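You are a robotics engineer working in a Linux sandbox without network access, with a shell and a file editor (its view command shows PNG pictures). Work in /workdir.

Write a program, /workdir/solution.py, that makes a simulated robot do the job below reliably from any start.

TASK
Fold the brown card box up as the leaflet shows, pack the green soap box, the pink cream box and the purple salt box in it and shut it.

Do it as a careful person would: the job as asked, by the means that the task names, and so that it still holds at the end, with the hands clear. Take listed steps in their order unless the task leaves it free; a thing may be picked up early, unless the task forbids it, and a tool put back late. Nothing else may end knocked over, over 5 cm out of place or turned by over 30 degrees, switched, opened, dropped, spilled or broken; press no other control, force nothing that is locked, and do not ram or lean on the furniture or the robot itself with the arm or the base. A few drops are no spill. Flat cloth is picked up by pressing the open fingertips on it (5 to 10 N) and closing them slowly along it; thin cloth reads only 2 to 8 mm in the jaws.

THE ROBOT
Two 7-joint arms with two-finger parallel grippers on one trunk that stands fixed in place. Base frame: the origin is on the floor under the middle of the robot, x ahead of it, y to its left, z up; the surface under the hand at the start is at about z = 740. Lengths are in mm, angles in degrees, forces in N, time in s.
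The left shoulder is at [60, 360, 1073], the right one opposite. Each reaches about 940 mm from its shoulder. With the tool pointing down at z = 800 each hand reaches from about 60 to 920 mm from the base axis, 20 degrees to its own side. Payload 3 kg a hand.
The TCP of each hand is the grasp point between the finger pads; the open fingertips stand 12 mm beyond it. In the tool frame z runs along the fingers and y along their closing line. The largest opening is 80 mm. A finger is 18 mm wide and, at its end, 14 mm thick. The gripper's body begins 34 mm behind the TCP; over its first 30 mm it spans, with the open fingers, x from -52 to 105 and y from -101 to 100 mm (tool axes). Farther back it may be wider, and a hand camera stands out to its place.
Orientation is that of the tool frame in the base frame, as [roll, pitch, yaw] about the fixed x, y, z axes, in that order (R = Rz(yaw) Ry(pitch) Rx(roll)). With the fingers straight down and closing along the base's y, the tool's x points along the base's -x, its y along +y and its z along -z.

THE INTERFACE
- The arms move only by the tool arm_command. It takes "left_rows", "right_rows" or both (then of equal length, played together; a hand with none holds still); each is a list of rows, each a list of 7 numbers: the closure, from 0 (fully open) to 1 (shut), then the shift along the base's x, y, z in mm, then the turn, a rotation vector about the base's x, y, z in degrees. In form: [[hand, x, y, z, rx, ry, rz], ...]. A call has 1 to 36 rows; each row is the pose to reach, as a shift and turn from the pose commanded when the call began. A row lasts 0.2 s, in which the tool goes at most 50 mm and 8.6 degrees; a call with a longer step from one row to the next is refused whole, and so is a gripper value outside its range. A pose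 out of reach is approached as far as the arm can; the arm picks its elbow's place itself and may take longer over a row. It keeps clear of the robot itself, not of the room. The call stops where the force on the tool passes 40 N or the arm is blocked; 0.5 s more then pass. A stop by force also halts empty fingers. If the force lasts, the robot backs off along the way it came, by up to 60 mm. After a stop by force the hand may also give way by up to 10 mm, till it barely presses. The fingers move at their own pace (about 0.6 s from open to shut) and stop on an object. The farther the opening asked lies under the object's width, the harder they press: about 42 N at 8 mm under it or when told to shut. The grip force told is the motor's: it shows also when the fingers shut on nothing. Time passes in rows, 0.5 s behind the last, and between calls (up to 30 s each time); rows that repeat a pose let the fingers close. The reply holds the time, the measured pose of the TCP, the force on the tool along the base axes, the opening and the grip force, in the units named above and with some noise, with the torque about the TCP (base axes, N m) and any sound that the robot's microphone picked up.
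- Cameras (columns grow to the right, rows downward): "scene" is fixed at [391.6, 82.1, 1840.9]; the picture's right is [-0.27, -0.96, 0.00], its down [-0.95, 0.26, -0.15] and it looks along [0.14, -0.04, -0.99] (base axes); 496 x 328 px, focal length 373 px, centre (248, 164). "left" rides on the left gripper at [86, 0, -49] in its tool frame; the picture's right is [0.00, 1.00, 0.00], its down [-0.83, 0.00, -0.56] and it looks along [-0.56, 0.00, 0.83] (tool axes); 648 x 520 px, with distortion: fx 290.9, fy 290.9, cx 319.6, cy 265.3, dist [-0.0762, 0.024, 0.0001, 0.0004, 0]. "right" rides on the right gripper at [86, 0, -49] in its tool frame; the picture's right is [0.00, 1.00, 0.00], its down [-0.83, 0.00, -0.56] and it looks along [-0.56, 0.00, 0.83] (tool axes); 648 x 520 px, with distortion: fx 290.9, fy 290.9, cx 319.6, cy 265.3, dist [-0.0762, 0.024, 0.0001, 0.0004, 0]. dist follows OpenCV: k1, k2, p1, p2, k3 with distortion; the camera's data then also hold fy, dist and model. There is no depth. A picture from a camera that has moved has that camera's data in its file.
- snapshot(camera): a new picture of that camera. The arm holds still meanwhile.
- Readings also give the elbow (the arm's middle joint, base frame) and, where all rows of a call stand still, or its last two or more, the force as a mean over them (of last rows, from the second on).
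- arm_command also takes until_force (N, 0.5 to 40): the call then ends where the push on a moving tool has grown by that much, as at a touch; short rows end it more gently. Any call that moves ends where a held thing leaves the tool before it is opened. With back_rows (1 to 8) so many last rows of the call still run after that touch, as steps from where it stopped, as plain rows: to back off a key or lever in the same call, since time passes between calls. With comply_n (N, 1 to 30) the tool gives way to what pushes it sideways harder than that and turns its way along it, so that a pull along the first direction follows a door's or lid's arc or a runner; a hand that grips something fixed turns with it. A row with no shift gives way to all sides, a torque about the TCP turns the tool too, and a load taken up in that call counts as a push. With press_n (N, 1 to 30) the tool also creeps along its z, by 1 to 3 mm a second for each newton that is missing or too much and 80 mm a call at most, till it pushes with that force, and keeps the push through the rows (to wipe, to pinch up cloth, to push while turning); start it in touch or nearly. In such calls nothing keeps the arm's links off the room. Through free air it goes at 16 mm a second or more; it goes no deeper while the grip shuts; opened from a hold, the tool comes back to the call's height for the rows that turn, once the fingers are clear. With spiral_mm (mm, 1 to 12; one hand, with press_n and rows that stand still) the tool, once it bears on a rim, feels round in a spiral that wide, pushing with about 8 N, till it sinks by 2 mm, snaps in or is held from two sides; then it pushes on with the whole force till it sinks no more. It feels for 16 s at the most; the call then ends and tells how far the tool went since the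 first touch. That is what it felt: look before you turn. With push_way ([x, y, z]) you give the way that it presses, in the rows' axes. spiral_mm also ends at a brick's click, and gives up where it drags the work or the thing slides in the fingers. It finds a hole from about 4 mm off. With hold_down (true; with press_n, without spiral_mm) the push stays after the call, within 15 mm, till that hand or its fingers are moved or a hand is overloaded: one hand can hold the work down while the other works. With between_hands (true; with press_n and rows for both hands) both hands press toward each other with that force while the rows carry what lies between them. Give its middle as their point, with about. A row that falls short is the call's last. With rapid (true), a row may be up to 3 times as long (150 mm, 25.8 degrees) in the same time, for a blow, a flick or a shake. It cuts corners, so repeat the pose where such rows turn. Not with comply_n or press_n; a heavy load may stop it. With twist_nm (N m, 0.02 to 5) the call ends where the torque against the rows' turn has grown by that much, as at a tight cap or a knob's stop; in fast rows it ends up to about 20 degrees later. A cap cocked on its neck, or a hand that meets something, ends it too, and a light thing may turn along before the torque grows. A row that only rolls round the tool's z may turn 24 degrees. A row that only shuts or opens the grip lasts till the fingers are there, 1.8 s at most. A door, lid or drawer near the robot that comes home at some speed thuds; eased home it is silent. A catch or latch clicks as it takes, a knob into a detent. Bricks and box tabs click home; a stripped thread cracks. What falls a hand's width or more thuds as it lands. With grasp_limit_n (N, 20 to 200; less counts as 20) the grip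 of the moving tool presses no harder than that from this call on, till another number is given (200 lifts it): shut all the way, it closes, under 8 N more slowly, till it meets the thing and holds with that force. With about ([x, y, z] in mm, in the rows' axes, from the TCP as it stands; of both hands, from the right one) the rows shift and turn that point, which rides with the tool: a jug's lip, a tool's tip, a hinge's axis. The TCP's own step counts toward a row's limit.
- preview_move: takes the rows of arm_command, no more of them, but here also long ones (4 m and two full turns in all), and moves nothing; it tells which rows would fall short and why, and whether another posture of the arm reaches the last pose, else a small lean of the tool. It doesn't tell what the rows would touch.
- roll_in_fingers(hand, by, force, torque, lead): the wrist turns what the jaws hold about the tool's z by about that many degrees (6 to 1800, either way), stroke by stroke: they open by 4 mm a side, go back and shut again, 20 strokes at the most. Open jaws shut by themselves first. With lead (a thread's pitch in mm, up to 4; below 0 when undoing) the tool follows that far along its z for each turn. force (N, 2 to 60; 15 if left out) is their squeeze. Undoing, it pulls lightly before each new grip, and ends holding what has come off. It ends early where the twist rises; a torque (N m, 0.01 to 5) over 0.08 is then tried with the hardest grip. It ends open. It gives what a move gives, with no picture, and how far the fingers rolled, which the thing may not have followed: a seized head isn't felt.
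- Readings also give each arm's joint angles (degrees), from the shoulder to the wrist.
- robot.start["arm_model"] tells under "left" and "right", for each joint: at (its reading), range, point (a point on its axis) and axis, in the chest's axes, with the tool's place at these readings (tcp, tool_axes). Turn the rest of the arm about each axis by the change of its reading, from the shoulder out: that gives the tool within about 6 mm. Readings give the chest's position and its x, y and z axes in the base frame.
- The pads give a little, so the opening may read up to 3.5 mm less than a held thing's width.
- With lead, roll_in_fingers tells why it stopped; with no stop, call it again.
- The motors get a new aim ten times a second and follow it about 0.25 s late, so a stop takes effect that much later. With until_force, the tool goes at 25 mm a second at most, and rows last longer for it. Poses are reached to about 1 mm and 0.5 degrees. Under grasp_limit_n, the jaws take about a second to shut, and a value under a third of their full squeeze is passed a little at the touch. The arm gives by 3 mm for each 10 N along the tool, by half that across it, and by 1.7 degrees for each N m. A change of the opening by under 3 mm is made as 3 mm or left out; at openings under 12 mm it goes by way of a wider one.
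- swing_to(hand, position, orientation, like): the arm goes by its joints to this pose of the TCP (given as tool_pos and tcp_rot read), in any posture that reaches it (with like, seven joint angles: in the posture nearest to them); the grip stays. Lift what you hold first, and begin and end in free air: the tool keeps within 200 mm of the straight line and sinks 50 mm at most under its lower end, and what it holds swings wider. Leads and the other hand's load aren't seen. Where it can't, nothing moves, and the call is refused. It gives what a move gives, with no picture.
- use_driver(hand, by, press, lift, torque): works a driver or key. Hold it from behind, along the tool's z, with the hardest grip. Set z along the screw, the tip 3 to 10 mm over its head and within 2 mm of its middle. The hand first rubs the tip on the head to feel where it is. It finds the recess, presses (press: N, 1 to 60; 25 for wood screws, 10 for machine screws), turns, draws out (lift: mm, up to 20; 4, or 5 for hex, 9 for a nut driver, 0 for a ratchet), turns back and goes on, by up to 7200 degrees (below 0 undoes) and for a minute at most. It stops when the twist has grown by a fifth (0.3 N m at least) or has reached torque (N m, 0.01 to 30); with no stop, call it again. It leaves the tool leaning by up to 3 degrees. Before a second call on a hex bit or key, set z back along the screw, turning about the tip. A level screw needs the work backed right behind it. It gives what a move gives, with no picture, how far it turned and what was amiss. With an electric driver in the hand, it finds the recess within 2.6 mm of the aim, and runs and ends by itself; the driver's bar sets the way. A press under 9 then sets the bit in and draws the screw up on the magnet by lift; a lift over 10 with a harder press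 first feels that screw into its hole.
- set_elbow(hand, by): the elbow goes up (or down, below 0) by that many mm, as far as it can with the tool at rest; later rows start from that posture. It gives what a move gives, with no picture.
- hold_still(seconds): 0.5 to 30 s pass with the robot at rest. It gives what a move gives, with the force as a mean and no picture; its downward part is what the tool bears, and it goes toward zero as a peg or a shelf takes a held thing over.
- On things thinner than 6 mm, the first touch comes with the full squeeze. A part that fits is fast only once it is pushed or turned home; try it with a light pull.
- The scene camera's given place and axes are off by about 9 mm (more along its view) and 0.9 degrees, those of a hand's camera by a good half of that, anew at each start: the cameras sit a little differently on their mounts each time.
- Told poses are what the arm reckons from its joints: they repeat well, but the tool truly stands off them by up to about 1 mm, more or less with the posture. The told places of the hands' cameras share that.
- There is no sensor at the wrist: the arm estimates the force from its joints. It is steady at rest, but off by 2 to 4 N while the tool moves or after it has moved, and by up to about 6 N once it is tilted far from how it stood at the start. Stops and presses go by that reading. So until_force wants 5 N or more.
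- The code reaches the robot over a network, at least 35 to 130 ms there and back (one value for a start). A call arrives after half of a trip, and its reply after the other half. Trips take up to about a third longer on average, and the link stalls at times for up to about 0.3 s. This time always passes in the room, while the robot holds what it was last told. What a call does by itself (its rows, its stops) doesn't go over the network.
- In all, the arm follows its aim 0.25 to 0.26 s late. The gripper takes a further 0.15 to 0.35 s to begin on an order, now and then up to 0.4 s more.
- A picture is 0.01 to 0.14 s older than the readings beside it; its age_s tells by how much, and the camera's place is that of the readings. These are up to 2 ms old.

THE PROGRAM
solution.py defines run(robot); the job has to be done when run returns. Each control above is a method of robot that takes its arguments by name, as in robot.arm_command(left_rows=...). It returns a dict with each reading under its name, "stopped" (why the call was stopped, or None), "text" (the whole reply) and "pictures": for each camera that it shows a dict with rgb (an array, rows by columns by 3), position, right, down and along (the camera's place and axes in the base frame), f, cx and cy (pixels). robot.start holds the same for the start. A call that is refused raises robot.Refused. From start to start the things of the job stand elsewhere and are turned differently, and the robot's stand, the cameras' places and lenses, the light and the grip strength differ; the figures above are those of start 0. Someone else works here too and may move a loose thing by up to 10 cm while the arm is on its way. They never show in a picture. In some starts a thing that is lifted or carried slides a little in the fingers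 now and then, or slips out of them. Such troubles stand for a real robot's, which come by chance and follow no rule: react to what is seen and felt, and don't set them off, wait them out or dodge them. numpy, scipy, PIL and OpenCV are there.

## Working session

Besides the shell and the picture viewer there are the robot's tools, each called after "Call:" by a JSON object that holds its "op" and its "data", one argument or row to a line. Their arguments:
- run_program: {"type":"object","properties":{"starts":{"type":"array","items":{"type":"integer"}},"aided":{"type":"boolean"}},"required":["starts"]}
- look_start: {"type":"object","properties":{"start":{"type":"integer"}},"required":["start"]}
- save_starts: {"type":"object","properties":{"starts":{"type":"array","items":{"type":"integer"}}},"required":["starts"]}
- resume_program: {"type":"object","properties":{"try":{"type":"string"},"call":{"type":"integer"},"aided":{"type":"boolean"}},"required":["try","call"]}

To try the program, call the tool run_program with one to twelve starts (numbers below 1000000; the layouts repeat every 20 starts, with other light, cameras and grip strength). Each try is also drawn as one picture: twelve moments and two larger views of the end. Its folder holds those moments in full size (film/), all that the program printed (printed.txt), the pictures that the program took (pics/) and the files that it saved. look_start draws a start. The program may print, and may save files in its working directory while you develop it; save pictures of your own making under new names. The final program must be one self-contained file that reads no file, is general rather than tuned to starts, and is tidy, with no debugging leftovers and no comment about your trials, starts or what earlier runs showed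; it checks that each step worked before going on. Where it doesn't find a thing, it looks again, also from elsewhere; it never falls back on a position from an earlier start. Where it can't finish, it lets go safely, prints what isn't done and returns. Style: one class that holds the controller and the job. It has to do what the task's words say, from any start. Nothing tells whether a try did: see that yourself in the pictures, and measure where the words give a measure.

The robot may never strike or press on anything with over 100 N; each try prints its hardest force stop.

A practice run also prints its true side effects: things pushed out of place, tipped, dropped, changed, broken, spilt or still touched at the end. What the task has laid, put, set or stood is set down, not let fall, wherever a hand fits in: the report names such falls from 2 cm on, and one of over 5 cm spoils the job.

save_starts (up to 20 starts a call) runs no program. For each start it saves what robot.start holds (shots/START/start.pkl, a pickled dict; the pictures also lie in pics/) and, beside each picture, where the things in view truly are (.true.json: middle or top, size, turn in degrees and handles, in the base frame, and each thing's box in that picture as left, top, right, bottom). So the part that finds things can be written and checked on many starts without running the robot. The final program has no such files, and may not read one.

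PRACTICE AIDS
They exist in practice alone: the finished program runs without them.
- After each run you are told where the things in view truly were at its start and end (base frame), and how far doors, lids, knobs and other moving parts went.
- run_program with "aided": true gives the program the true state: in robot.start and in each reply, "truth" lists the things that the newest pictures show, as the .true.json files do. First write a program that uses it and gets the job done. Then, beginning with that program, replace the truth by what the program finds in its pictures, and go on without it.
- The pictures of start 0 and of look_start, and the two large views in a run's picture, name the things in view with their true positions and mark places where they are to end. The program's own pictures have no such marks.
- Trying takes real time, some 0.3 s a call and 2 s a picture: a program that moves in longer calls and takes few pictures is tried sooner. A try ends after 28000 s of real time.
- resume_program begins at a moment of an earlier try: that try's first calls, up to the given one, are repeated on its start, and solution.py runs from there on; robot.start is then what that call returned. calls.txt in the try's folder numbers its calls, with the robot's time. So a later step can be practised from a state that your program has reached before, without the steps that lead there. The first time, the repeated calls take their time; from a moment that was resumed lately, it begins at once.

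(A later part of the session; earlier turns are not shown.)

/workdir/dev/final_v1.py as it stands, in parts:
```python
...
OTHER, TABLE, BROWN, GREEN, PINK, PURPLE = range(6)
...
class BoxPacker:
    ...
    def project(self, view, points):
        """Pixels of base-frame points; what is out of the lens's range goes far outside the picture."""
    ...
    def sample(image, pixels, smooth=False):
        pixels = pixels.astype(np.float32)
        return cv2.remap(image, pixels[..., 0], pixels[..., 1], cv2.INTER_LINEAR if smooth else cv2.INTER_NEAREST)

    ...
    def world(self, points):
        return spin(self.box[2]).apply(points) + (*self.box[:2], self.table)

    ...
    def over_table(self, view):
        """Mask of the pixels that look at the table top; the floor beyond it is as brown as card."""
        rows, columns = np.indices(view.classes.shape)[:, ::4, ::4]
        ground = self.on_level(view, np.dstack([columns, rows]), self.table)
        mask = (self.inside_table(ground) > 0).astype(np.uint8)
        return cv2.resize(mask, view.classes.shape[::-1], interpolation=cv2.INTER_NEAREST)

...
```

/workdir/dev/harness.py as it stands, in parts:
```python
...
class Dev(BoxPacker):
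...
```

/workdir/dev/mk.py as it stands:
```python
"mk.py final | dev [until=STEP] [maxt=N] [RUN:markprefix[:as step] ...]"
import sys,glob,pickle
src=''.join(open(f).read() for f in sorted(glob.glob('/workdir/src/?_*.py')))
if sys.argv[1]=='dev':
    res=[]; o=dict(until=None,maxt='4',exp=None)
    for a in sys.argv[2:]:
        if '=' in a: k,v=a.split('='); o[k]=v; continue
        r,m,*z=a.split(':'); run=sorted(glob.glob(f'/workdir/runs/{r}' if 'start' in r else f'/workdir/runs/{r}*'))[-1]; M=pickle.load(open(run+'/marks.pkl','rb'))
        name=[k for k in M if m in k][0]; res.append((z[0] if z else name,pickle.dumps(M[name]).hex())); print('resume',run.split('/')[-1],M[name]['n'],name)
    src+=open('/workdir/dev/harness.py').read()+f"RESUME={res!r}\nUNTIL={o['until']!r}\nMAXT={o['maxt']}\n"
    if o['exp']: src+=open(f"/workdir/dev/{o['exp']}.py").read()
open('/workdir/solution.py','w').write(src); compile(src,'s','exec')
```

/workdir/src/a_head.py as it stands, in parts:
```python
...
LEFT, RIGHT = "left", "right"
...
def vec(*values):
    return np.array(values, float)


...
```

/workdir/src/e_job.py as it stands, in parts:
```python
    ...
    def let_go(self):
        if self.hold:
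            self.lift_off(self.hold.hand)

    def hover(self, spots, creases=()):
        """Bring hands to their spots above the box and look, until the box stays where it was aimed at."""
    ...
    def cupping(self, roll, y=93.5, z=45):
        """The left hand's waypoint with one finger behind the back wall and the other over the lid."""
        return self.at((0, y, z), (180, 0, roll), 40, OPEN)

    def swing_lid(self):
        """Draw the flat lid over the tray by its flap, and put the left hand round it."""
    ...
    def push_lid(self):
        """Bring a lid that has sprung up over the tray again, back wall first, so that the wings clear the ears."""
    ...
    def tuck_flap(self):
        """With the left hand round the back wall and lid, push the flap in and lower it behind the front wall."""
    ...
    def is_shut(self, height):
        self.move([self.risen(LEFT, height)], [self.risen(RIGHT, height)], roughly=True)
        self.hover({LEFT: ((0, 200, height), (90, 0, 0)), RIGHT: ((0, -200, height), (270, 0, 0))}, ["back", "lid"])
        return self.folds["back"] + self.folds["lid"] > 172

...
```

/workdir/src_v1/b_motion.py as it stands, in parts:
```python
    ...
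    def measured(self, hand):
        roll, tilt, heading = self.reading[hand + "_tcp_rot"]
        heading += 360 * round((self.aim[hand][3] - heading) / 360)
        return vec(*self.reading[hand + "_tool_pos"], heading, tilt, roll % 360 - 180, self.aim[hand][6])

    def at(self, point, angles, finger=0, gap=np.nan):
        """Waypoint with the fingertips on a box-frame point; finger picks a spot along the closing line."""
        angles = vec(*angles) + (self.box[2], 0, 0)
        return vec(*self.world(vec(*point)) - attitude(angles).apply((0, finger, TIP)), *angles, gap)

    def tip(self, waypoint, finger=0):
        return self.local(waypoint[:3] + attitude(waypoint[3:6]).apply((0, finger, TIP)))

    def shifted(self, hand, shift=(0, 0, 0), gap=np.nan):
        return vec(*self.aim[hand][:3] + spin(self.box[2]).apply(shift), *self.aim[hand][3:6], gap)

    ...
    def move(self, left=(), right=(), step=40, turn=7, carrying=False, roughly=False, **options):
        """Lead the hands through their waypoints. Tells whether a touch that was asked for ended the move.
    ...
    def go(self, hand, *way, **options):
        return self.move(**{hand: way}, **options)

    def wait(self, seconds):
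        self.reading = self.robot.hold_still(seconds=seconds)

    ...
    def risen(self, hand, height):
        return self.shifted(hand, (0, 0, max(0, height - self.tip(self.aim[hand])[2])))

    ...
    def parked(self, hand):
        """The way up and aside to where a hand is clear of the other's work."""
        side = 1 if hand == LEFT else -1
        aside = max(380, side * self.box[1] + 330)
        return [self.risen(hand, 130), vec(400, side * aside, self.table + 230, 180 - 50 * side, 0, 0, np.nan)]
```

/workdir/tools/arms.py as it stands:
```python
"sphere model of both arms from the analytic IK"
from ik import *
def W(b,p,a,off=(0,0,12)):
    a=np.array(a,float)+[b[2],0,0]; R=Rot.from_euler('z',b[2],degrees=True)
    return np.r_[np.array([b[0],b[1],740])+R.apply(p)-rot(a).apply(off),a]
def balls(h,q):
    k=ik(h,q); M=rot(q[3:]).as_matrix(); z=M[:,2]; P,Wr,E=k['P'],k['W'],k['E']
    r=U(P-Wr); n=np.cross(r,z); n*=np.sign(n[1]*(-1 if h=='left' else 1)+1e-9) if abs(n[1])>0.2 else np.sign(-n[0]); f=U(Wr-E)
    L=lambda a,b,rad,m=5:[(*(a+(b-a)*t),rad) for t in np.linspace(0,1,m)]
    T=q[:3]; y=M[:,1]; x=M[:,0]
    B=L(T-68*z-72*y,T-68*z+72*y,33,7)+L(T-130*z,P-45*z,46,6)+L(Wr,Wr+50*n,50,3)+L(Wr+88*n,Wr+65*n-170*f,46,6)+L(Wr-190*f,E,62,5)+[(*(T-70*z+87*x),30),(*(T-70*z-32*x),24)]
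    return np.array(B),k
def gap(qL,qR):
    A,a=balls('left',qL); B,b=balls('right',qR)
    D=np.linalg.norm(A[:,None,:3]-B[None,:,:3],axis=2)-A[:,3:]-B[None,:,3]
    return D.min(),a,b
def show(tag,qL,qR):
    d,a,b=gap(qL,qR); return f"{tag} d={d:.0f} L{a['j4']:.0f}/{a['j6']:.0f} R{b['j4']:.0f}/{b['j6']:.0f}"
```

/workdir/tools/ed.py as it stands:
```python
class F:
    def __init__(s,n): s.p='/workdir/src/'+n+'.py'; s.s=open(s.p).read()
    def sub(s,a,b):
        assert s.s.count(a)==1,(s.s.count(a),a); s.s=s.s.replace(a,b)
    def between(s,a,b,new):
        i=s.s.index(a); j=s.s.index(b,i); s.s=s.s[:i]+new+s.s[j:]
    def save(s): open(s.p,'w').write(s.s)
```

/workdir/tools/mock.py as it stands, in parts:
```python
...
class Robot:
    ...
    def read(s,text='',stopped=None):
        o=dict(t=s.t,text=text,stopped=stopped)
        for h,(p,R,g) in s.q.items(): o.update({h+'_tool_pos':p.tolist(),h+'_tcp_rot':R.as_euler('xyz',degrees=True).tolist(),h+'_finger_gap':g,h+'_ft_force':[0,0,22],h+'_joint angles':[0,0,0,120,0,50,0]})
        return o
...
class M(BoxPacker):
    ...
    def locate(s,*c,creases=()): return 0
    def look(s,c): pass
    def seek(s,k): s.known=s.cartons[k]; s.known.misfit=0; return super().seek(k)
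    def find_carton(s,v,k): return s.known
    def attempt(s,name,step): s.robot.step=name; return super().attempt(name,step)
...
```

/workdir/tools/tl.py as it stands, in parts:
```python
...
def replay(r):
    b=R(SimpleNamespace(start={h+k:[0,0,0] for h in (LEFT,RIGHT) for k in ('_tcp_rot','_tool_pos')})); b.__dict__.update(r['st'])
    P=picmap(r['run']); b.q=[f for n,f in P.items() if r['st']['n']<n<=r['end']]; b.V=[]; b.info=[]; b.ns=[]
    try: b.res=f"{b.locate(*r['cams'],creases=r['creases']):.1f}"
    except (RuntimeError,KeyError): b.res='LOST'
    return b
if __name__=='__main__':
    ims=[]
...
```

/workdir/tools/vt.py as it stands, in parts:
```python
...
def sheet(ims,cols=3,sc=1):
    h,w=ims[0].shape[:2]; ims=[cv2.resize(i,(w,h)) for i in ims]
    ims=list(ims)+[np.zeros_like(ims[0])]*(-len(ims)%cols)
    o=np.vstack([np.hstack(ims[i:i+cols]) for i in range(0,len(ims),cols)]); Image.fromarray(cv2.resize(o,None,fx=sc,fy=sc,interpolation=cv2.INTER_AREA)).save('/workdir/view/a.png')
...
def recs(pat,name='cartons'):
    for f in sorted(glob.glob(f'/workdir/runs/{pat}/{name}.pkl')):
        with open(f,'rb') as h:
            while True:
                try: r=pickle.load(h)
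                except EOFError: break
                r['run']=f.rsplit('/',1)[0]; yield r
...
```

```bash
cd /workdir && python - <<'E'
import sys; sys.path.insert(0,'tools')
from ed import F
f=F('e_job')
f.between('    def is_shut(self, height):','    # ------------------------------------------------------------------ the job','''    def roll_lid_home(self):
        """Take the right hand off the tucked flap, and press the lid home by righting the left hand over it."""
        self.go(RIGHT, self.shifted(RIGHT, (0, -25, 8)), step=6)
        self.go(RIGHT, self.shifted(RIGHT, (0, -60, 30)))
        self.go(LEFT, self.cupping(17), self.cupping(12), self.cupping(12, z=42), step=3, turn=2)
        self.wait(5)
        self.go(LEFT, self.cupping(12, 100, 50), self.cupping(12, 130, 130), step=8)

    def press_lid_home(self):
        """Press a lid that is tucked in but may stand ajar down from above, and feel that it gets there."""
        self.go(LEFT, *self.parked(LEFT))
        self.go(RIGHT, self.at((0, -55, 130), (270, 0, 0), gap=50))
        self.go(RIGHT, self.at((0, -55, 54), (270, 0, 0)), step=4, until_force=10)
        if self.tip(self.aim[RIGHT])[2] > 61:
            raise RuntimeError("the lid does not go down")
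        self.wait(5)
        self.go(RIGHT, self.shifted(RIGHT, (0, 0, 24)), step=8)

    def lid_slope(self, height):
        """Look from this height how far the lid has come round from lying flat; level over the tray is 180."""
        self.move([self.risen(LEFT, height)], [self.risen(RIGHT, height)], roughly=True)
        self.hover({LEFT: ((0, 200, height), (90, 0, 0)), RIGHT: ((0, -200, height), (270, 0, 0))}, ["back", "lid"])
        return self.folds["back"] + self.folds["lid"]

    def shut_lid(self):
        """Swing the lid over by its flap, tuck the flap in and press the lid home."""
        self.let_go()
        slope = 0
        if self.failures:
            self.folds["flap"] = 58
            slope = self.lid_slope(270)
        if slope > 160:  # only a tucked flap keeps the lid this low
            self.press_lid_home()
        else:
            if slope > 25:
                self.push_lid()
            else:
                self.swing_lid()
            self.tuck_flap()
            self.roll_lid_home()
        self.folds.update(back=89, lid=92, flap=88)
        if self.lid_slope(170) < 174:
            raise RuntimeError("the lid has sprung open")

''')
f.save()
E
cat > dev/x6.py <<'E'
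_shut=Dev.shut_lid
def forced(s):
    if not s.failures:
        s.aim={h:s.measured(h) for h in s.aim}; s.aim[LEFT][6]=s.aim[RIGHT][6]=80; s.hold=None
        s.box=vec(467,-145,6); s.folds.update(back=85,lid=60,flap=86)
        raise RuntimeError('forced')
    _shut(s)
Dev.shut_lid=forced
E
cd tools && python mock.py 2>&1 | tail -3; cd .. ; grep -n "back 8./8. lid ../8[0-2]\|back ../.. lid ../\(79\|80\)" runs/06[4-5]*/log.txt | head -4 | cut -c1-200; python dev/mk.py dev "069_start336:shut the lid" exp=x6
```

```text
The box is folded, packed and shut.
045_start0 477 260
resume 069_start336 317 shut the lid
```

Call:
{"op": "resume_program", "data": {
  "try": "068_start336",
  "call": 313,
  "aided": true
}}

```text
start 336: the program ran to its end; ended at 545 s after 23 calls; force stops 0; side effects: none; picture: runs/072_start336/film.png
truly, at the start (base frame, mm): brown card box middle [443.0, 124.0, 741.0], turned 14.0 degrees; green soap box middle [340.0, -260.0, 751.0], turned 4.0 degrees; brown card box inside top [443.0, 125.0, 743.0], turned 14.0 degrees; pink cream box middle [629.0, -128.0, 751.0], turned -118.0 degrees; purple salt box middle [580.0, -277.0, 751.0], turned 16.0 degrees; leaflet middle [799.0, 112.0, 873.0], turned -88.0 degrees; brown card box right side middle [556.0, 151.0, 741.0], turned to -0.0 degrees (shut 90.0, open 0.0); brown card box right back ear middle [528.0, 265.0, 741.0], turned to 0.0 degrees (shut 90.0, open 0.0); brown card box right front ear middle [583.0, 37.0, 741.0], turned to -0.0 degrees (shut 90.0, open 0.0); brown card box back wall middle [415.0, 241.0, 741.0], turned to -0.0 degrees (shut 90.0, open 0.0); brown card box front wall middle [472.0, 6.0, 741.0], turned to -0.0 degrees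 (shut 90.0, open 0.0); brown card box inner wall middle [487.0, -56.0, 741.0], turned to -0.0 degrees (shut 90.0, open 0.0); brown card box wall top middle [480.0, -25.0, 741.0], turned to -0.0 degrees (shut 90.0, open 0.0); brown card box right lid wing middle [488.0, 381.0, 741.0], turned to 0.0 degrees (shut 90.0, open 0.0); brown card box left side middle [331.0, 96.0, 741.0], turned to -0.0 degrees (shut 90.0, open 0.0); brown card box left front ear middle [359.0, -18.0, 741.0], turned to -0.0 degrees (shut 90.0, open 0.0)
truly, at the end (base frame, mm): brown card box wall top middle [476.0, -232.0, 800.0], turned to 87.2 degrees (shut 90.0, open 0.0); brown card box front wall middle [476.0, -235.0, 771.0], turned to 89.5 degrees (shut 90.0, open 0.0); brown card box inner wall middle [475.0, -228.0, 771.0], turned to 92.1 degrees (shut 90.0, open 0.0); brown card box left side middle [380.0, -154.0, 771.0], turned to 89.6 degrees (shut 90.0, open 0.0); brown card box left lid wing middle [387.0, -149.0, 773.0], turned to 98.8 degrees (shut 90.0, open 0.0); brown card box lid middle [465.0, -137.0, 796.0], turned to 94.2 degrees (shut 90.0, open 0.0); brown card box right side middle [552.0, -134.0, 771.0], turned to 89.6 degrees (shut 90.0, open 0.0)
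truly, parts that move: brown card box right side turns from 90 (shut) to 0 (open) degrees: -0 at the start, -0 to 89.6 on the way, 89.6 at the end; brown card box right back ear turns from 90 (shut) to 0 (open) degrees: 0 at the start, 0 to 0 on the way, 0 at the end; brown card box right front ear turns from 90 (shut) to 0 (open) degrees: -0 at the start, -0 to -0 on the way, -0 at the end; brown card box back wall turns from 90 (shut) to 0 (open) degrees: -0 at the start, -0 to 88 on the way, 88 at the end; brown card box front wall turns from 90 (shut) to 0 (open) degrees: -0 at the start, -0 to 89.5 on the way, 89.5 at the end; brown card box inner wall turns from 90 (shut) to 0 (open) degrees: -0 at the start, -0 to 92.1 on the way, 92.1 at the end; brown card box wall top turns from 90 (shut) to 0 (open) degrees: -0 at the start, -0 to 87.2 on the way, 87.2 at the end; brown card box right lid wing turns from 90 (shut) to 0 (open) degrees: 0 at the start, 0 to 98.7 on the way, 98.6 at the end
Trouble trying to shut the lid: forced.
The box is folded, packed and shut.
```

```bash
cd /workdir && cp dev/final_v1.py solution.py; r=$(ls -d runs/* | tail -1); echo $r; cut -c1-190 $r/log.txt
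```

```text
runs/072_start336
318 [507] run:1357 brown@466,-144,741,6,0 back=87 lid=85 beN=89 wF=99 wN=99 sF=90 sN=90 top=87 front=90 flap=92 inner=92 feN=90 leaflet@799,112,873,-88,0 
--- shut the lid (call 318)
   TROUBLE forced
319 [508] lift_off:637 L -2.0,61.0,69.1 F0,1,1 g80.1 left hand out of reach, approached as far as the arm can: row 2 (row 2: joint 5, 6 at its end (1 is at the shoulder); short by 7.0 mm and
320 [508] lift_off:638 L -2.0,61.1,71.9 F0,1,-0 g80.1 left hand out of reach, approached as far as the arm can: row 1 (row 1: joint 5, 6 at its end (1 is at the shoulder); short by 28.0 mm a
321 [509] untwist:234 L -1.9,61.1,73.9 F-1,2,0 g80.1 left hand out of reach, approached as far as the arm can: row 1 (row 1: joint 5, 6 at its end (1 is at the shoulder); short by 27.0 mm an
322 [514] untwist:236 
323 [515] lift_off:637 R -0.7,-208.9,108.8 F0,-1,3 g79.8 
324 [516] lift_off:638 R -0.1,-208.9,129.2 F-1,0,2 g79.8 
325 [517] lid_slope:1176 L -12.2,529.2,269.7 F0,1,-2 g80.1 R -1.0,-208.7,269.6 F0,-0,2 g79.8 
326 [521] hover:648 L -0.2,199.2,269.7 F1,1,-0 g80.1 R 0.2,-199.5,269.6 F2,1,0 g79.8 
327 [521] locate:486 snap left
328 [521] locate:486 snap right
   LOCATE moved 2.0 466.1,-143.4,6.3  back 100/87 lid 127/85 0.6s
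329 [524] press_lid_home:1166 L -8.8,527.8,218.4 F0,-0,1 g80.1 
330 [526] press_lid_home:1167 R 0.5,-53.9,129.5 F1,1,0 g49.7 
331 [531] press_lid_home:1168 R 0.6,-54.5,55.8 F1,-1,3 g49.7 flap=86 lid=94 TOUCH
332 [536] press_lid_home:1171 
333 [538] press_lid_home:1172 R 0.1,-54.5,79.8 F0,-2,2 g49.7 
334 [539] lid_slope:1176 L -8.6,527.1,218.3 F0,0,-0 g80.1 R -0.1,-55.4,169.7 F0,-1,-0 g49.7 
335 [541] hover:648 L -0.6,199.4,169.6 F1,1,-2 g80.1 R -0.6,-200.8,169.9 F1,-0,-0 g49.7 
336 [541] locate:486 snap left
337 [541] locate:486 snap right
   LOCATE moved 0.8 466.8,-143.6,6.4  back 87/88 lid 105/94 0.5s
338 [545] run:1273 L -8.0,527.8,218.0 F1,0,-0 g80.1 R -103.3,-321.4,218.1 F1,0,-1 g49.7 
339 [545] run:1363 snap left
340 [545] run:1363 snap right
END sN=90 sF=90 feN=90 beN=89 front=90 top=87 inner=92 back=88 lid=94 wN=99 wF=99 flap=86
```

```bash
cd /workdir && sed -n 317,424p dev/final_v1.py
```

```text
    def world(self, points):
        return spin(self.box[2]).apply(points) + (*self.box[:2], self.table)

    def local(self, points):
        return spin(-self.box[2]).apply(points - vec(*self.box[:2], self.table))

    def placements(self):
        """For each panel, the turn and shift that take it from the flat blank to its place in the box frame."""
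        placed = {None: (np.eye(3), np.zeros(3))}
        for name, (parent, point, axis, _) in PANELS.items():
            turn = Rotation.from_rotvec(vec(*axis, 0) * self.folds[name], degrees=True).as_matrix()
            point, (outer_turn, outer_shift) = vec(*point, CARD / 2), placed[parent]
            placed[name] = outer_turn @ turn, outer_turn @ (point - turn @ point) + outer_shift
        return placed

    def rim(self):
        """Points along all panel edges in the box frame, with each one's edge direction and panel normal."""
        placed, parts = self.placements(), []
        for name, (points, directions) in self.rim_points.items():
            turn, shift = placed[name]
            parts.append((points @ turn.T + shift, directions @ turn.T, np.tile(turn[:, 2], (len(points), 1))))
        return [np.concatenate(part) for part in zip(*parts)]

    @staticmethod
    def along_outline(outline):
        corners = np.c_[outline, np.full(len(outline), CARD / 2)]
        points, directions = [], []
        for start, end in zip(corners, np.roll(corners, -1, 0)):
            length = np.linalg.norm(end - start)
            for way in np.linspace(3, length - 3, int(length / 6)) if length > 12 else ():
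                points.append(start + (end - start) * way / length)
                directions.append((end - start) / length)
        return np.array(points), np.array(directions)

    def silhouette(self, view):
        """Mask of the pixels that the box covers, as it is believed to stand."""
        mask, placed = np.zeros(view.classes.shape, np.uint8), self.placements()
        for name, (_, _, _, outline) in PANELS.items():
            turn, shift = placed[name]
            corners = np.array(outline)
            dense = np.linspace(corners, np.roll(corners, -1, 0), 8, endpoint=False).transpose(1, 0, 2).reshape(-1, 2)
            for face in (0, CARD):
                pixels = self.project(view, self.world(np.c_[dense, np.full(len(dense), face)] @ turn.T + shift))
                cv2.fillPoly(mask, [np.round(pixels * 8).astype(np.int32)], 1, shift=3)
        return mask

    def edges(self, view, span):
        """Pair rim points on the silhouette with the card-to-table edge found within span pixels."""
        points, directions, normals = self.rim()
        pixels = self.project(view, self.world(points))
        tangent = self.project(view, self.world(points + directions)) - pixels
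        length = np.linalg.norm(tangent, axis=1, keepdims=True)
        across = tangent[:, ::-1] * (1, -1) / np.maximum(length, 1e-6)
        lift = self.project(view, self.world(points + normals * CARD / 2)) - pixels
        index = np.tile(np.arange(len(points)), 2)
        outward = np.concatenate([across, -across])
        face = np.sign((lift[index] * outward).sum(1, keepdims=True))
        start = pixels[index] + face * lift[index]
        covered = self.sample(self.silhouette(view), start[:, None] + outward[:, None] * vec(2, 4, 7)[:, None])
        steps = np.arange(-span - 4, span + 4.1, 0.5)
        lines = start[:, None] + outward[:, None] * steps[:, None]
        warm, classes = self.sample(view.warm, lines, smooth=True), self.sample(view.classes, lines)
        inner, outer = warm[:, 1:-15], warm[:, 15:-1]
        level = (inner + outer) / 2
        crossing = ((classes[:, 1:-15] == BROWN) & (classes[:, 15:-1] == TABLE)
                    & (warm[:, 8:-8] >= level) & (warm[:, 9:-7] < level))
        nearest = np.where(crossing, np.abs(steps[8:-8]), np.inf).argmin(1)
        row = np.arange(len(index))
        before, after = warm[row, nearest + 8], warm[row, nearest + 9]
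        offset = steps[nearest + 8] + 0.5 * (before - level[row, nearest]) / np.maximum(before - after, 1e-6)
        keep = crossing.any(1) & ~covered.any(1) & (length[index, 0] > 0.15)
        return index[keep], face[keep] * CARD / 2, (start + outward * offset[:, None])[keep], outward[keep]

    def fit(self, views, creases=(), calibrate=False, spans=(14, 7, 3)):
        """Lay the box's outline on its edges in the views; gives the number of edge points that agree.

        The box's pose and the named creases are free; with calibrate also the cameras' mounts.
        """
        cameras = sorted({view.camera for view in views}) if calibrate else []
        guess = vec(*self.box, *[self.folds[name] for name in creases],
                    *[value for camera in cameras for value in self.mounts[camera]])
        prior = np.r_[guess[:3 + len(creases)], np.zeros(6 * len(cameras))]
        spread = vec(20, 20, 8, *[10] * len(creases), *[4, 4, 4, 0.5, 0.5, 0.5] * len(cameras))

        def adopt(values):
            self.box = values[:3].copy()
            self.folds.update(zip(creases, values[3:]))
            self.mounts.update(zip(cameras, values[3 + len(creases):].reshape(-1, 6).copy()))

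        def misses(values):
            adopt(values)
            points, _, normals = self.rim()
            return np.concatenate([
                ((self.project(view, self.world(points[index] + face * normals[index])) - found) * outward).sum(1)
                for view, (index, face, found, outward) in zip(views, pairs)])

        def residuals(values):
            miss = misses(values) / (span / 4)
            return np.r_[np.sign(miss) * np.sqrt(np.log1p(miss ** 2)), (values - prior) / spread]

        for span in spans:
            pairs = [self.edges(view, span) for view in views]
            if sum(len(pair[0]) for pair in pairs) < 15:
                return 0
            guess = least_squares(residuals, guess, x_scale=np.minimum(spread, 1), max_nfev=15).x
            agreeing = int((np.abs(misses(guess)) < 1.2).sum())
        return agreeing
```

```bash
cd /workdir/tools && cat > tlid.py <<'E'
from tl import *
from multiprocessing import Pool
def one(r):
    try: b=replay(r)
    except Exception as e: return None
    return (round(r['tf'].get('back',0)+r['tf'].get('lid',0)), f"{b.folds['back']:.0f}+{b.folds['lid']:.0f}" if b.res!='LOST' else 'LOST', len(r['cams']), r['run'][-12:].lstrip('/s'), r['end'])
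if __name__=='__main__':
    rs=[r for pat in ('06*','07*') for r in recs(pat,'looks') if 'lid' in r['creases'] and 'back' in r['tf'] and 'lid' in r['tf']]
    with Pool(6) as p: o=sorted(x for x in p.map(one,rs) if x)
    for cams in (1,2):
        print(cams,'cameras:',' '.join(f"{t}:{e}" for t,e,c,run,n in o if c==cams))
E
python tlid.py
```

```text
1 cameras: 92:LOST 93:LOST 93:LOST 93:LOST 93:LOST 121:39+53 130:88+56 135:83+57 136:83+64 136:85+57 137:84+60 137:84+64 138:84+60 138:84+67 139:83+64 139:84+60 139:84+62 139:86+60 140:84+63 140:84+64 140:85+64 147:83+58 147:LOST 147:LOST 147:LOST 147:LOST 147:LOST 147:LOST 148:83+61 148:83+63 148:84+63 148:85+63
2 cameras: 93:LOST 93:LOST 94:LOST 94:LOST 94:LOST 95:LOST 95:LOST 95:LOST 168:86+81 168:86+81 172:100+127 182:85+93 182:86+101 182:86+107 182:86+90 182:86+90 182:86+92 182:87+103 182:87+105 182:87+105 182:87+106 182:87+106 182:87+107 182:87+107 182:87+89 182:87+91 182:87+91 182:87+91 182:87+91 182:87+98 182:88+106 182:88+107 182:LOST
```

```bash
cd /workdir && python - <<'E'
import sys; sys.path.insert(0,'tools')
from ed import F
f=F('c_vision')
f.sub('''            for angle in (expected, *range(-30, 121, 10)):
''','''            for angle in (expected, *range(-30, 91 if name in ("back", "lid") else 121, 10)):  # the walls stop these
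''')
f.save()
E
cd tools && python tlid.py; python - <<'E'
from tl import *
r=[r for r in recs('072*','looks')][0]
b=replay(r); print(b.res,b.ns,b.info,b.folds['back'],b.folds['lid']); ims=b.ims
# the same ajar state, believed shut (as in the last check)
r['st']['folds'].update(back=89,lid=92,flap=88); b=replay(r); print(b.res,b.ns,b.info,b.folds['back'],b.folds['lid']); ims+=b.ims
r=[r for r in recs('072*','looks')][1]
b=replay(r); print(b.res,b.ns,b.info,b.folds['back'],b.folds['lid']); ims+=b.ims
sheet([i[60:330,150:500] for i in ims[::2]+ims[1::2]],3,1.4)
E
```

```text
1 cameras: 92:LOST 93:LOST 93:LOST 93:LOST 93:LOST 121:39+53 130:88+56 135:83+57 136:83+64 136:85+57 137:84+60 137:84+64 138:84+60 138:84+67 139:83+64 139:84+60 139:84+62 139:86+60 140:84+63 140:84+64 140:85+64 147:83+58 147:LOST 147:LOST 147:LOST 147:LOST 147:LOST 147:LOST 148:83+61 148:83+63 148:84+63 148:85+63
2 cameras: 93:LOST 93:LOST 94:LOST 94:LOST 94:LOST 95:LOST 95:LOST 95:LOST 168:86+81 168:86+81 172:88+90 182:85+93 182:86+101 182:86+107 182:86+90 182:86+90 182:86+92 182:87+103 182:87+105 182:87+105 182:87+106 182:87+106 182:87+107 182:87+107 182:87+89 182:87+91 182:87+91 182:87+91 182:87+91 182:87+98 182:88+106 182:88+107 182:LOST
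1.9 [221, 327] ['n327 bare 0.0000'] 87.94969528809375 89.6519305426113
1.8 [301, 300] ['n300 bare 0.0000'] 87.74859521966562 97.25642223092277
0.8 [324, 323] ['n323 bare 0.0000'] 87.42113932521514 105.48314916822915
```

View /workdir/view/a.png

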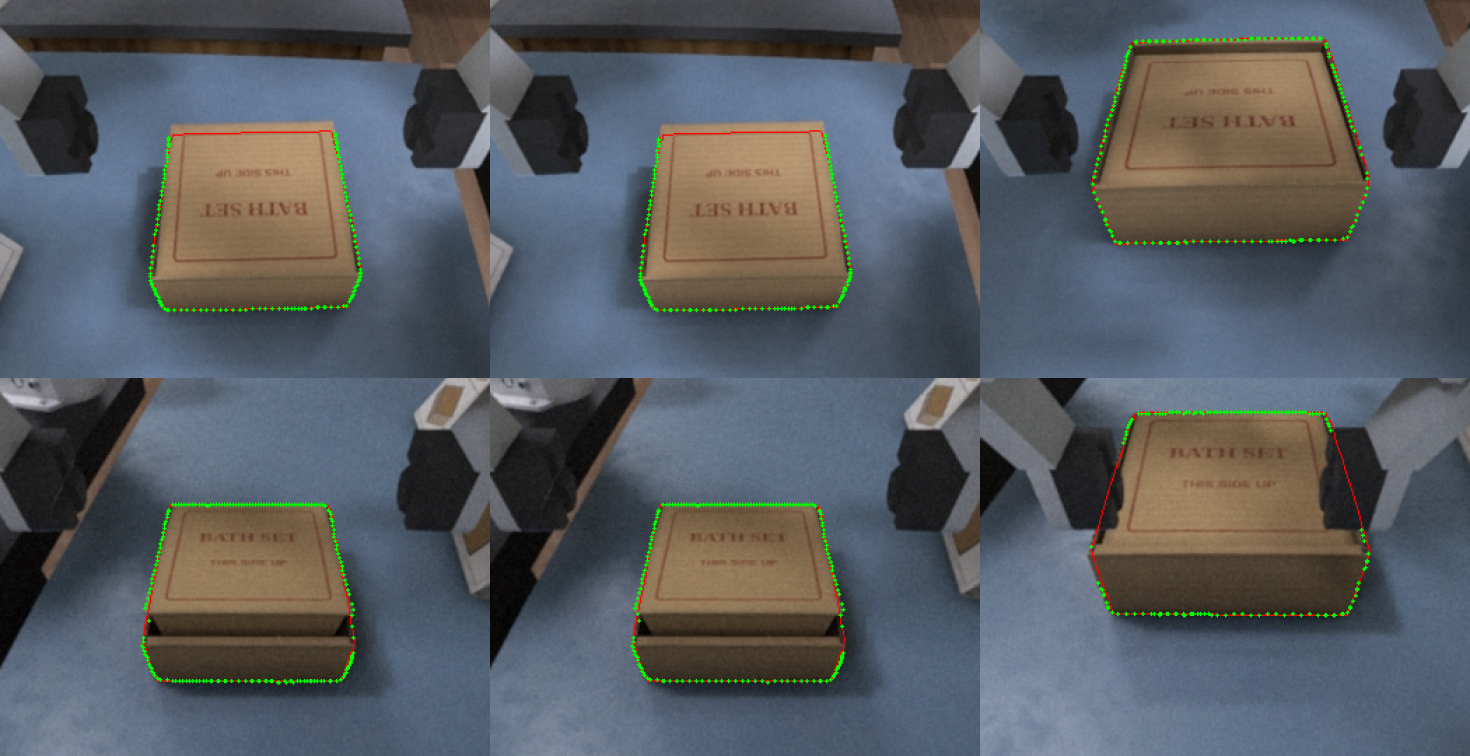

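```bash
cd /workdir && sed -n 286,291p dev/final_v1.py && sed -n 442,448p dev/final_v1.py && python - <<'E'
import sys; sys.path.insert(0,'tools')
from ed import F
f=F('e_job')
f.sub('''    def shut_lid(self):
''','''    def is_ajar(self):
        """Whether the left camera, from behind the box, sees card standing above the front wall."""
        view = self.look(LEFT)
        pixels = self.project(view, self.world(np.linspace((-65, -81, 72), (65, -81, 72), 14)))
        return self.sample((view.classes == BROWN) & self.over_table(view), pixels).mean() > 0.5

    def shut_lid(self):
''')
f.sub('''        if self.lid_slope(170) < 174:
            raise RuntimeError("the lid has sprung open")''','''        if self.lid_slope(170) < 172 or self.is_ajar():
            raise RuntimeError("the lid has sprung open")''')
f.save()
s=open('tools/mock.py').read()
if 'is_ajar' not in s: open('tools/mock.py','w').write(s.replace("    def look(s,c): pass\n","    def look(s,c): pass\n    def is_ajar(s): return False\n"))
E
cd tools && python - <<'E'
from tl import *
for pat in ('06*','07*'):
  for r in recs(pat,'looks'):
    if 'lid' not in r['creases'] or len(r['cams'])<2 or r['tf'].get('back',0)+r['tf'].get('lid',0)<150: continue
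    b=replay(r)
    if b.res=='LOST': print('LOST',r['run'][-12:],b.ns,b.info,len(b.V)); continue
    v=[v for v in b.V if v.camera==LEFT][0]; b.look=lambda c:v
    card=(v.classes==BROWN)&b.over_table(v)
    top=max([z for z in range(56,120) if b.sample(card,b.project(v,b.world(np.linspace((-65,-81,z),(65,-81,z),14)))).mean()>0.5],default=0)
    ot=b.sample(b.over_table(v),b.project(v,b.world(np.linspace((-65,-81,72),(65,-81,72),14)))).mean()
    print(r['run'][-12:],round(r['tf']['back']+r['tf']['lid']),b.is_ajar(),'top',top,f'table {ot:.1f}',end=' | ')
E
```

```text
    @staticmethod
    def sample(image, pixels, smooth=False):
        pixels = pixels.astype(np.float32)
        return cv2.remap(image, pixels[..., 0], pixels[..., 1], cv2.INTER_LINEAR if smooth else cv2.INTER_NEAREST)

    def over_table(self, view):
        """Mask of the pixels that look at the table top; the floor beyond it is as brown as card."""
        rows, columns = np.indices(view.classes.shape)[:, ::4, ::4]
        ground = self.on_level(view, np.dstack([columns, rows]), self.table)
        mask = (self.inside_table(ground) > 0).astype(np.uint8)
        return cv2.resize(mask, view.classes.shape[::-1], interpolation=cv2.INTER_NEAREST)

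LOST /065_start79 [] [] 0
066_start102 182 False top 64 table 1.0 | 066_start103 182 False top 65 table 1.0 | 066_start104 182 False top 75 table 0.8 | 066_start105 182 False top 65 table 1.0 | 066_start106 182 False top 64 table 1.0 | 066_start111 182 False top 64 table 0.0 | 066_start112 182 False top 64 table 1.0 | 066_start113 182 False top 65 table 1.0 | 066_start115 182 False top 65 table 1.0 | 066_start117 168 True top 94 table 1.0 | 066_start117 168 True top 92 table 1.0 | 066_start117 182 False top 65 table 1.0 | 066_start118 182 False top 64 table 1.0 | 066_start119 182 False top 64 table 1.0 | 069_start208 182 False top 64 table 1.0 | 069_start216 182 False top 64 table 1.0 | 069_start312 182 False top 94 table 1.0 | 069_start313 182 False top 64 table 1.0 | 069_start315 182 False top 64 table 1.0 | 069_start318 182 False top 64 table 1.0 | 069_start334 182 False top 64 table 1.0 | 069_start336 182 False top 64 table 1.0 | 072_start336 172 True top 79 table 1.0 | 072_start336 182 False top 64 table 1.0 | 
```

```bash
cd /workdir && python - <<'E'
import sys; sys.path.insert(0,'tools')
from ed import F
f=F('e_job')
f.between('''        pixels = self.project(view, self.world(np.linspace((-65, -81, 72)''','''    def shut_lid(self):''','''        pixels = self.project(view, self.world(vec(*product(range(-60, 61, 10), [-81], range(66, 76)))))
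        return self.sample((view.classes == BROWN) & self.over_table(view), pixels).mean() > 0.7

''')
f.save()
E
cd tools && python - <<'E'
from tl import *
for pat in ('06*','07*'):
  for r in recs(pat,'looks'):
    if 'lid' not in r['creases'] or len(r['cams'])<2 or r['tf'].get('back',0)+r['tf'].get('lid',0)<150: continue
    b=replay(r)
    if b.res=='LOST': continue
    v=[v for v in b.V if v.camera==LEFT][0]; b.look=lambda c:v
    m=b.sample((v.classes==BROWN)&b.over_table(v),b.project(v,b.world(vec(*product(range(-60,61,10),[-81],range(66,76)))))).mean()
    print(round(r['tf']['back']+r['tf']['lid']),b.is_ajar(),f'{m:.2f}',end=' | ')
E
echo; python mock.py 2>&1 | tail -2; cd ..; python dev/mk.py dev; grep -n "" src/e_job.py | sed -n '/def lid_slope/,/def survey/p' | cut -d: -f2-
```

```text
182 False 0.00 | 182 False 0.00 | 182 False 0.13 | 182 False 0.03 | 182 False 0.00 | 182 False 0.08 | 182 False 0.00 | 182 False 0.00 | 182 False 0.00 | 168 True 1.00 | 168 True 1.00 | 182 False 0.00 | 182 False 0.00 | 182 False 0.00 | 182 False 0.00 | 182 False 0.00 | 182 False 0.00 | 182 False 0.00 | 182 False 0.00 | 182 False 0.00 | 182 False 0.00 | 182 False 0.00 | 172 True 1.00 | 182 False 0.00 | 
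The box is folded, packed and shut.
045_start0 477 260
    def lid_slope(self, height):
        """Look from this height how far the lid has come round from lying flat; level over the tray is 180."""
        self.move([self.risen(LEFT, height)], [self.risen(RIGHT, height)], roughly=True)
        self.hover({LEFT: ((0, 200, height), (90, 0, 0)), RIGHT: ((0, -200, height), (270, 0, 0))}, ["back", "lid"])
        return self.folds["back"] + self.folds["lid"]

    def is_ajar(self):
        """Whether the left camera, from behind the box, sees card standing above the front wall."""
        view = self.look(LEFT)
        pixels = self.project(view, self.world(vec(*product(range(-60, 61, 10), [-81], range(66, 76)))))
        return self.sample((view.classes == BROWN) & self.over_table(view), pixels).mean() > 0.7

    def shut_lid(self):
        """Swing the lid over by its flap, tuck the flap in and press the lid home."""
        self.let_go()
        slope = 0
        if self.failures:
            self.folds["flap"] = 58
            slope = self.lid_slope(270)
        if slope > 160:  # only a tucked flap keeps the lid this low
            self.press_lid_home()
        else:
            if slope > 25:
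                self.push_lid()
            else:
                self.swing_lid()
            self.tuck_flap()
            self.roll_lid_home()
        self.folds.update(back=89, lid=92, flap=88)
        if self.lid_slope(170) < 172 or self.is_ajar():
            raise RuntimeError("the lid has sprung open")

    # ------------------------------------------------------------------ the job

    def survey(self):
```

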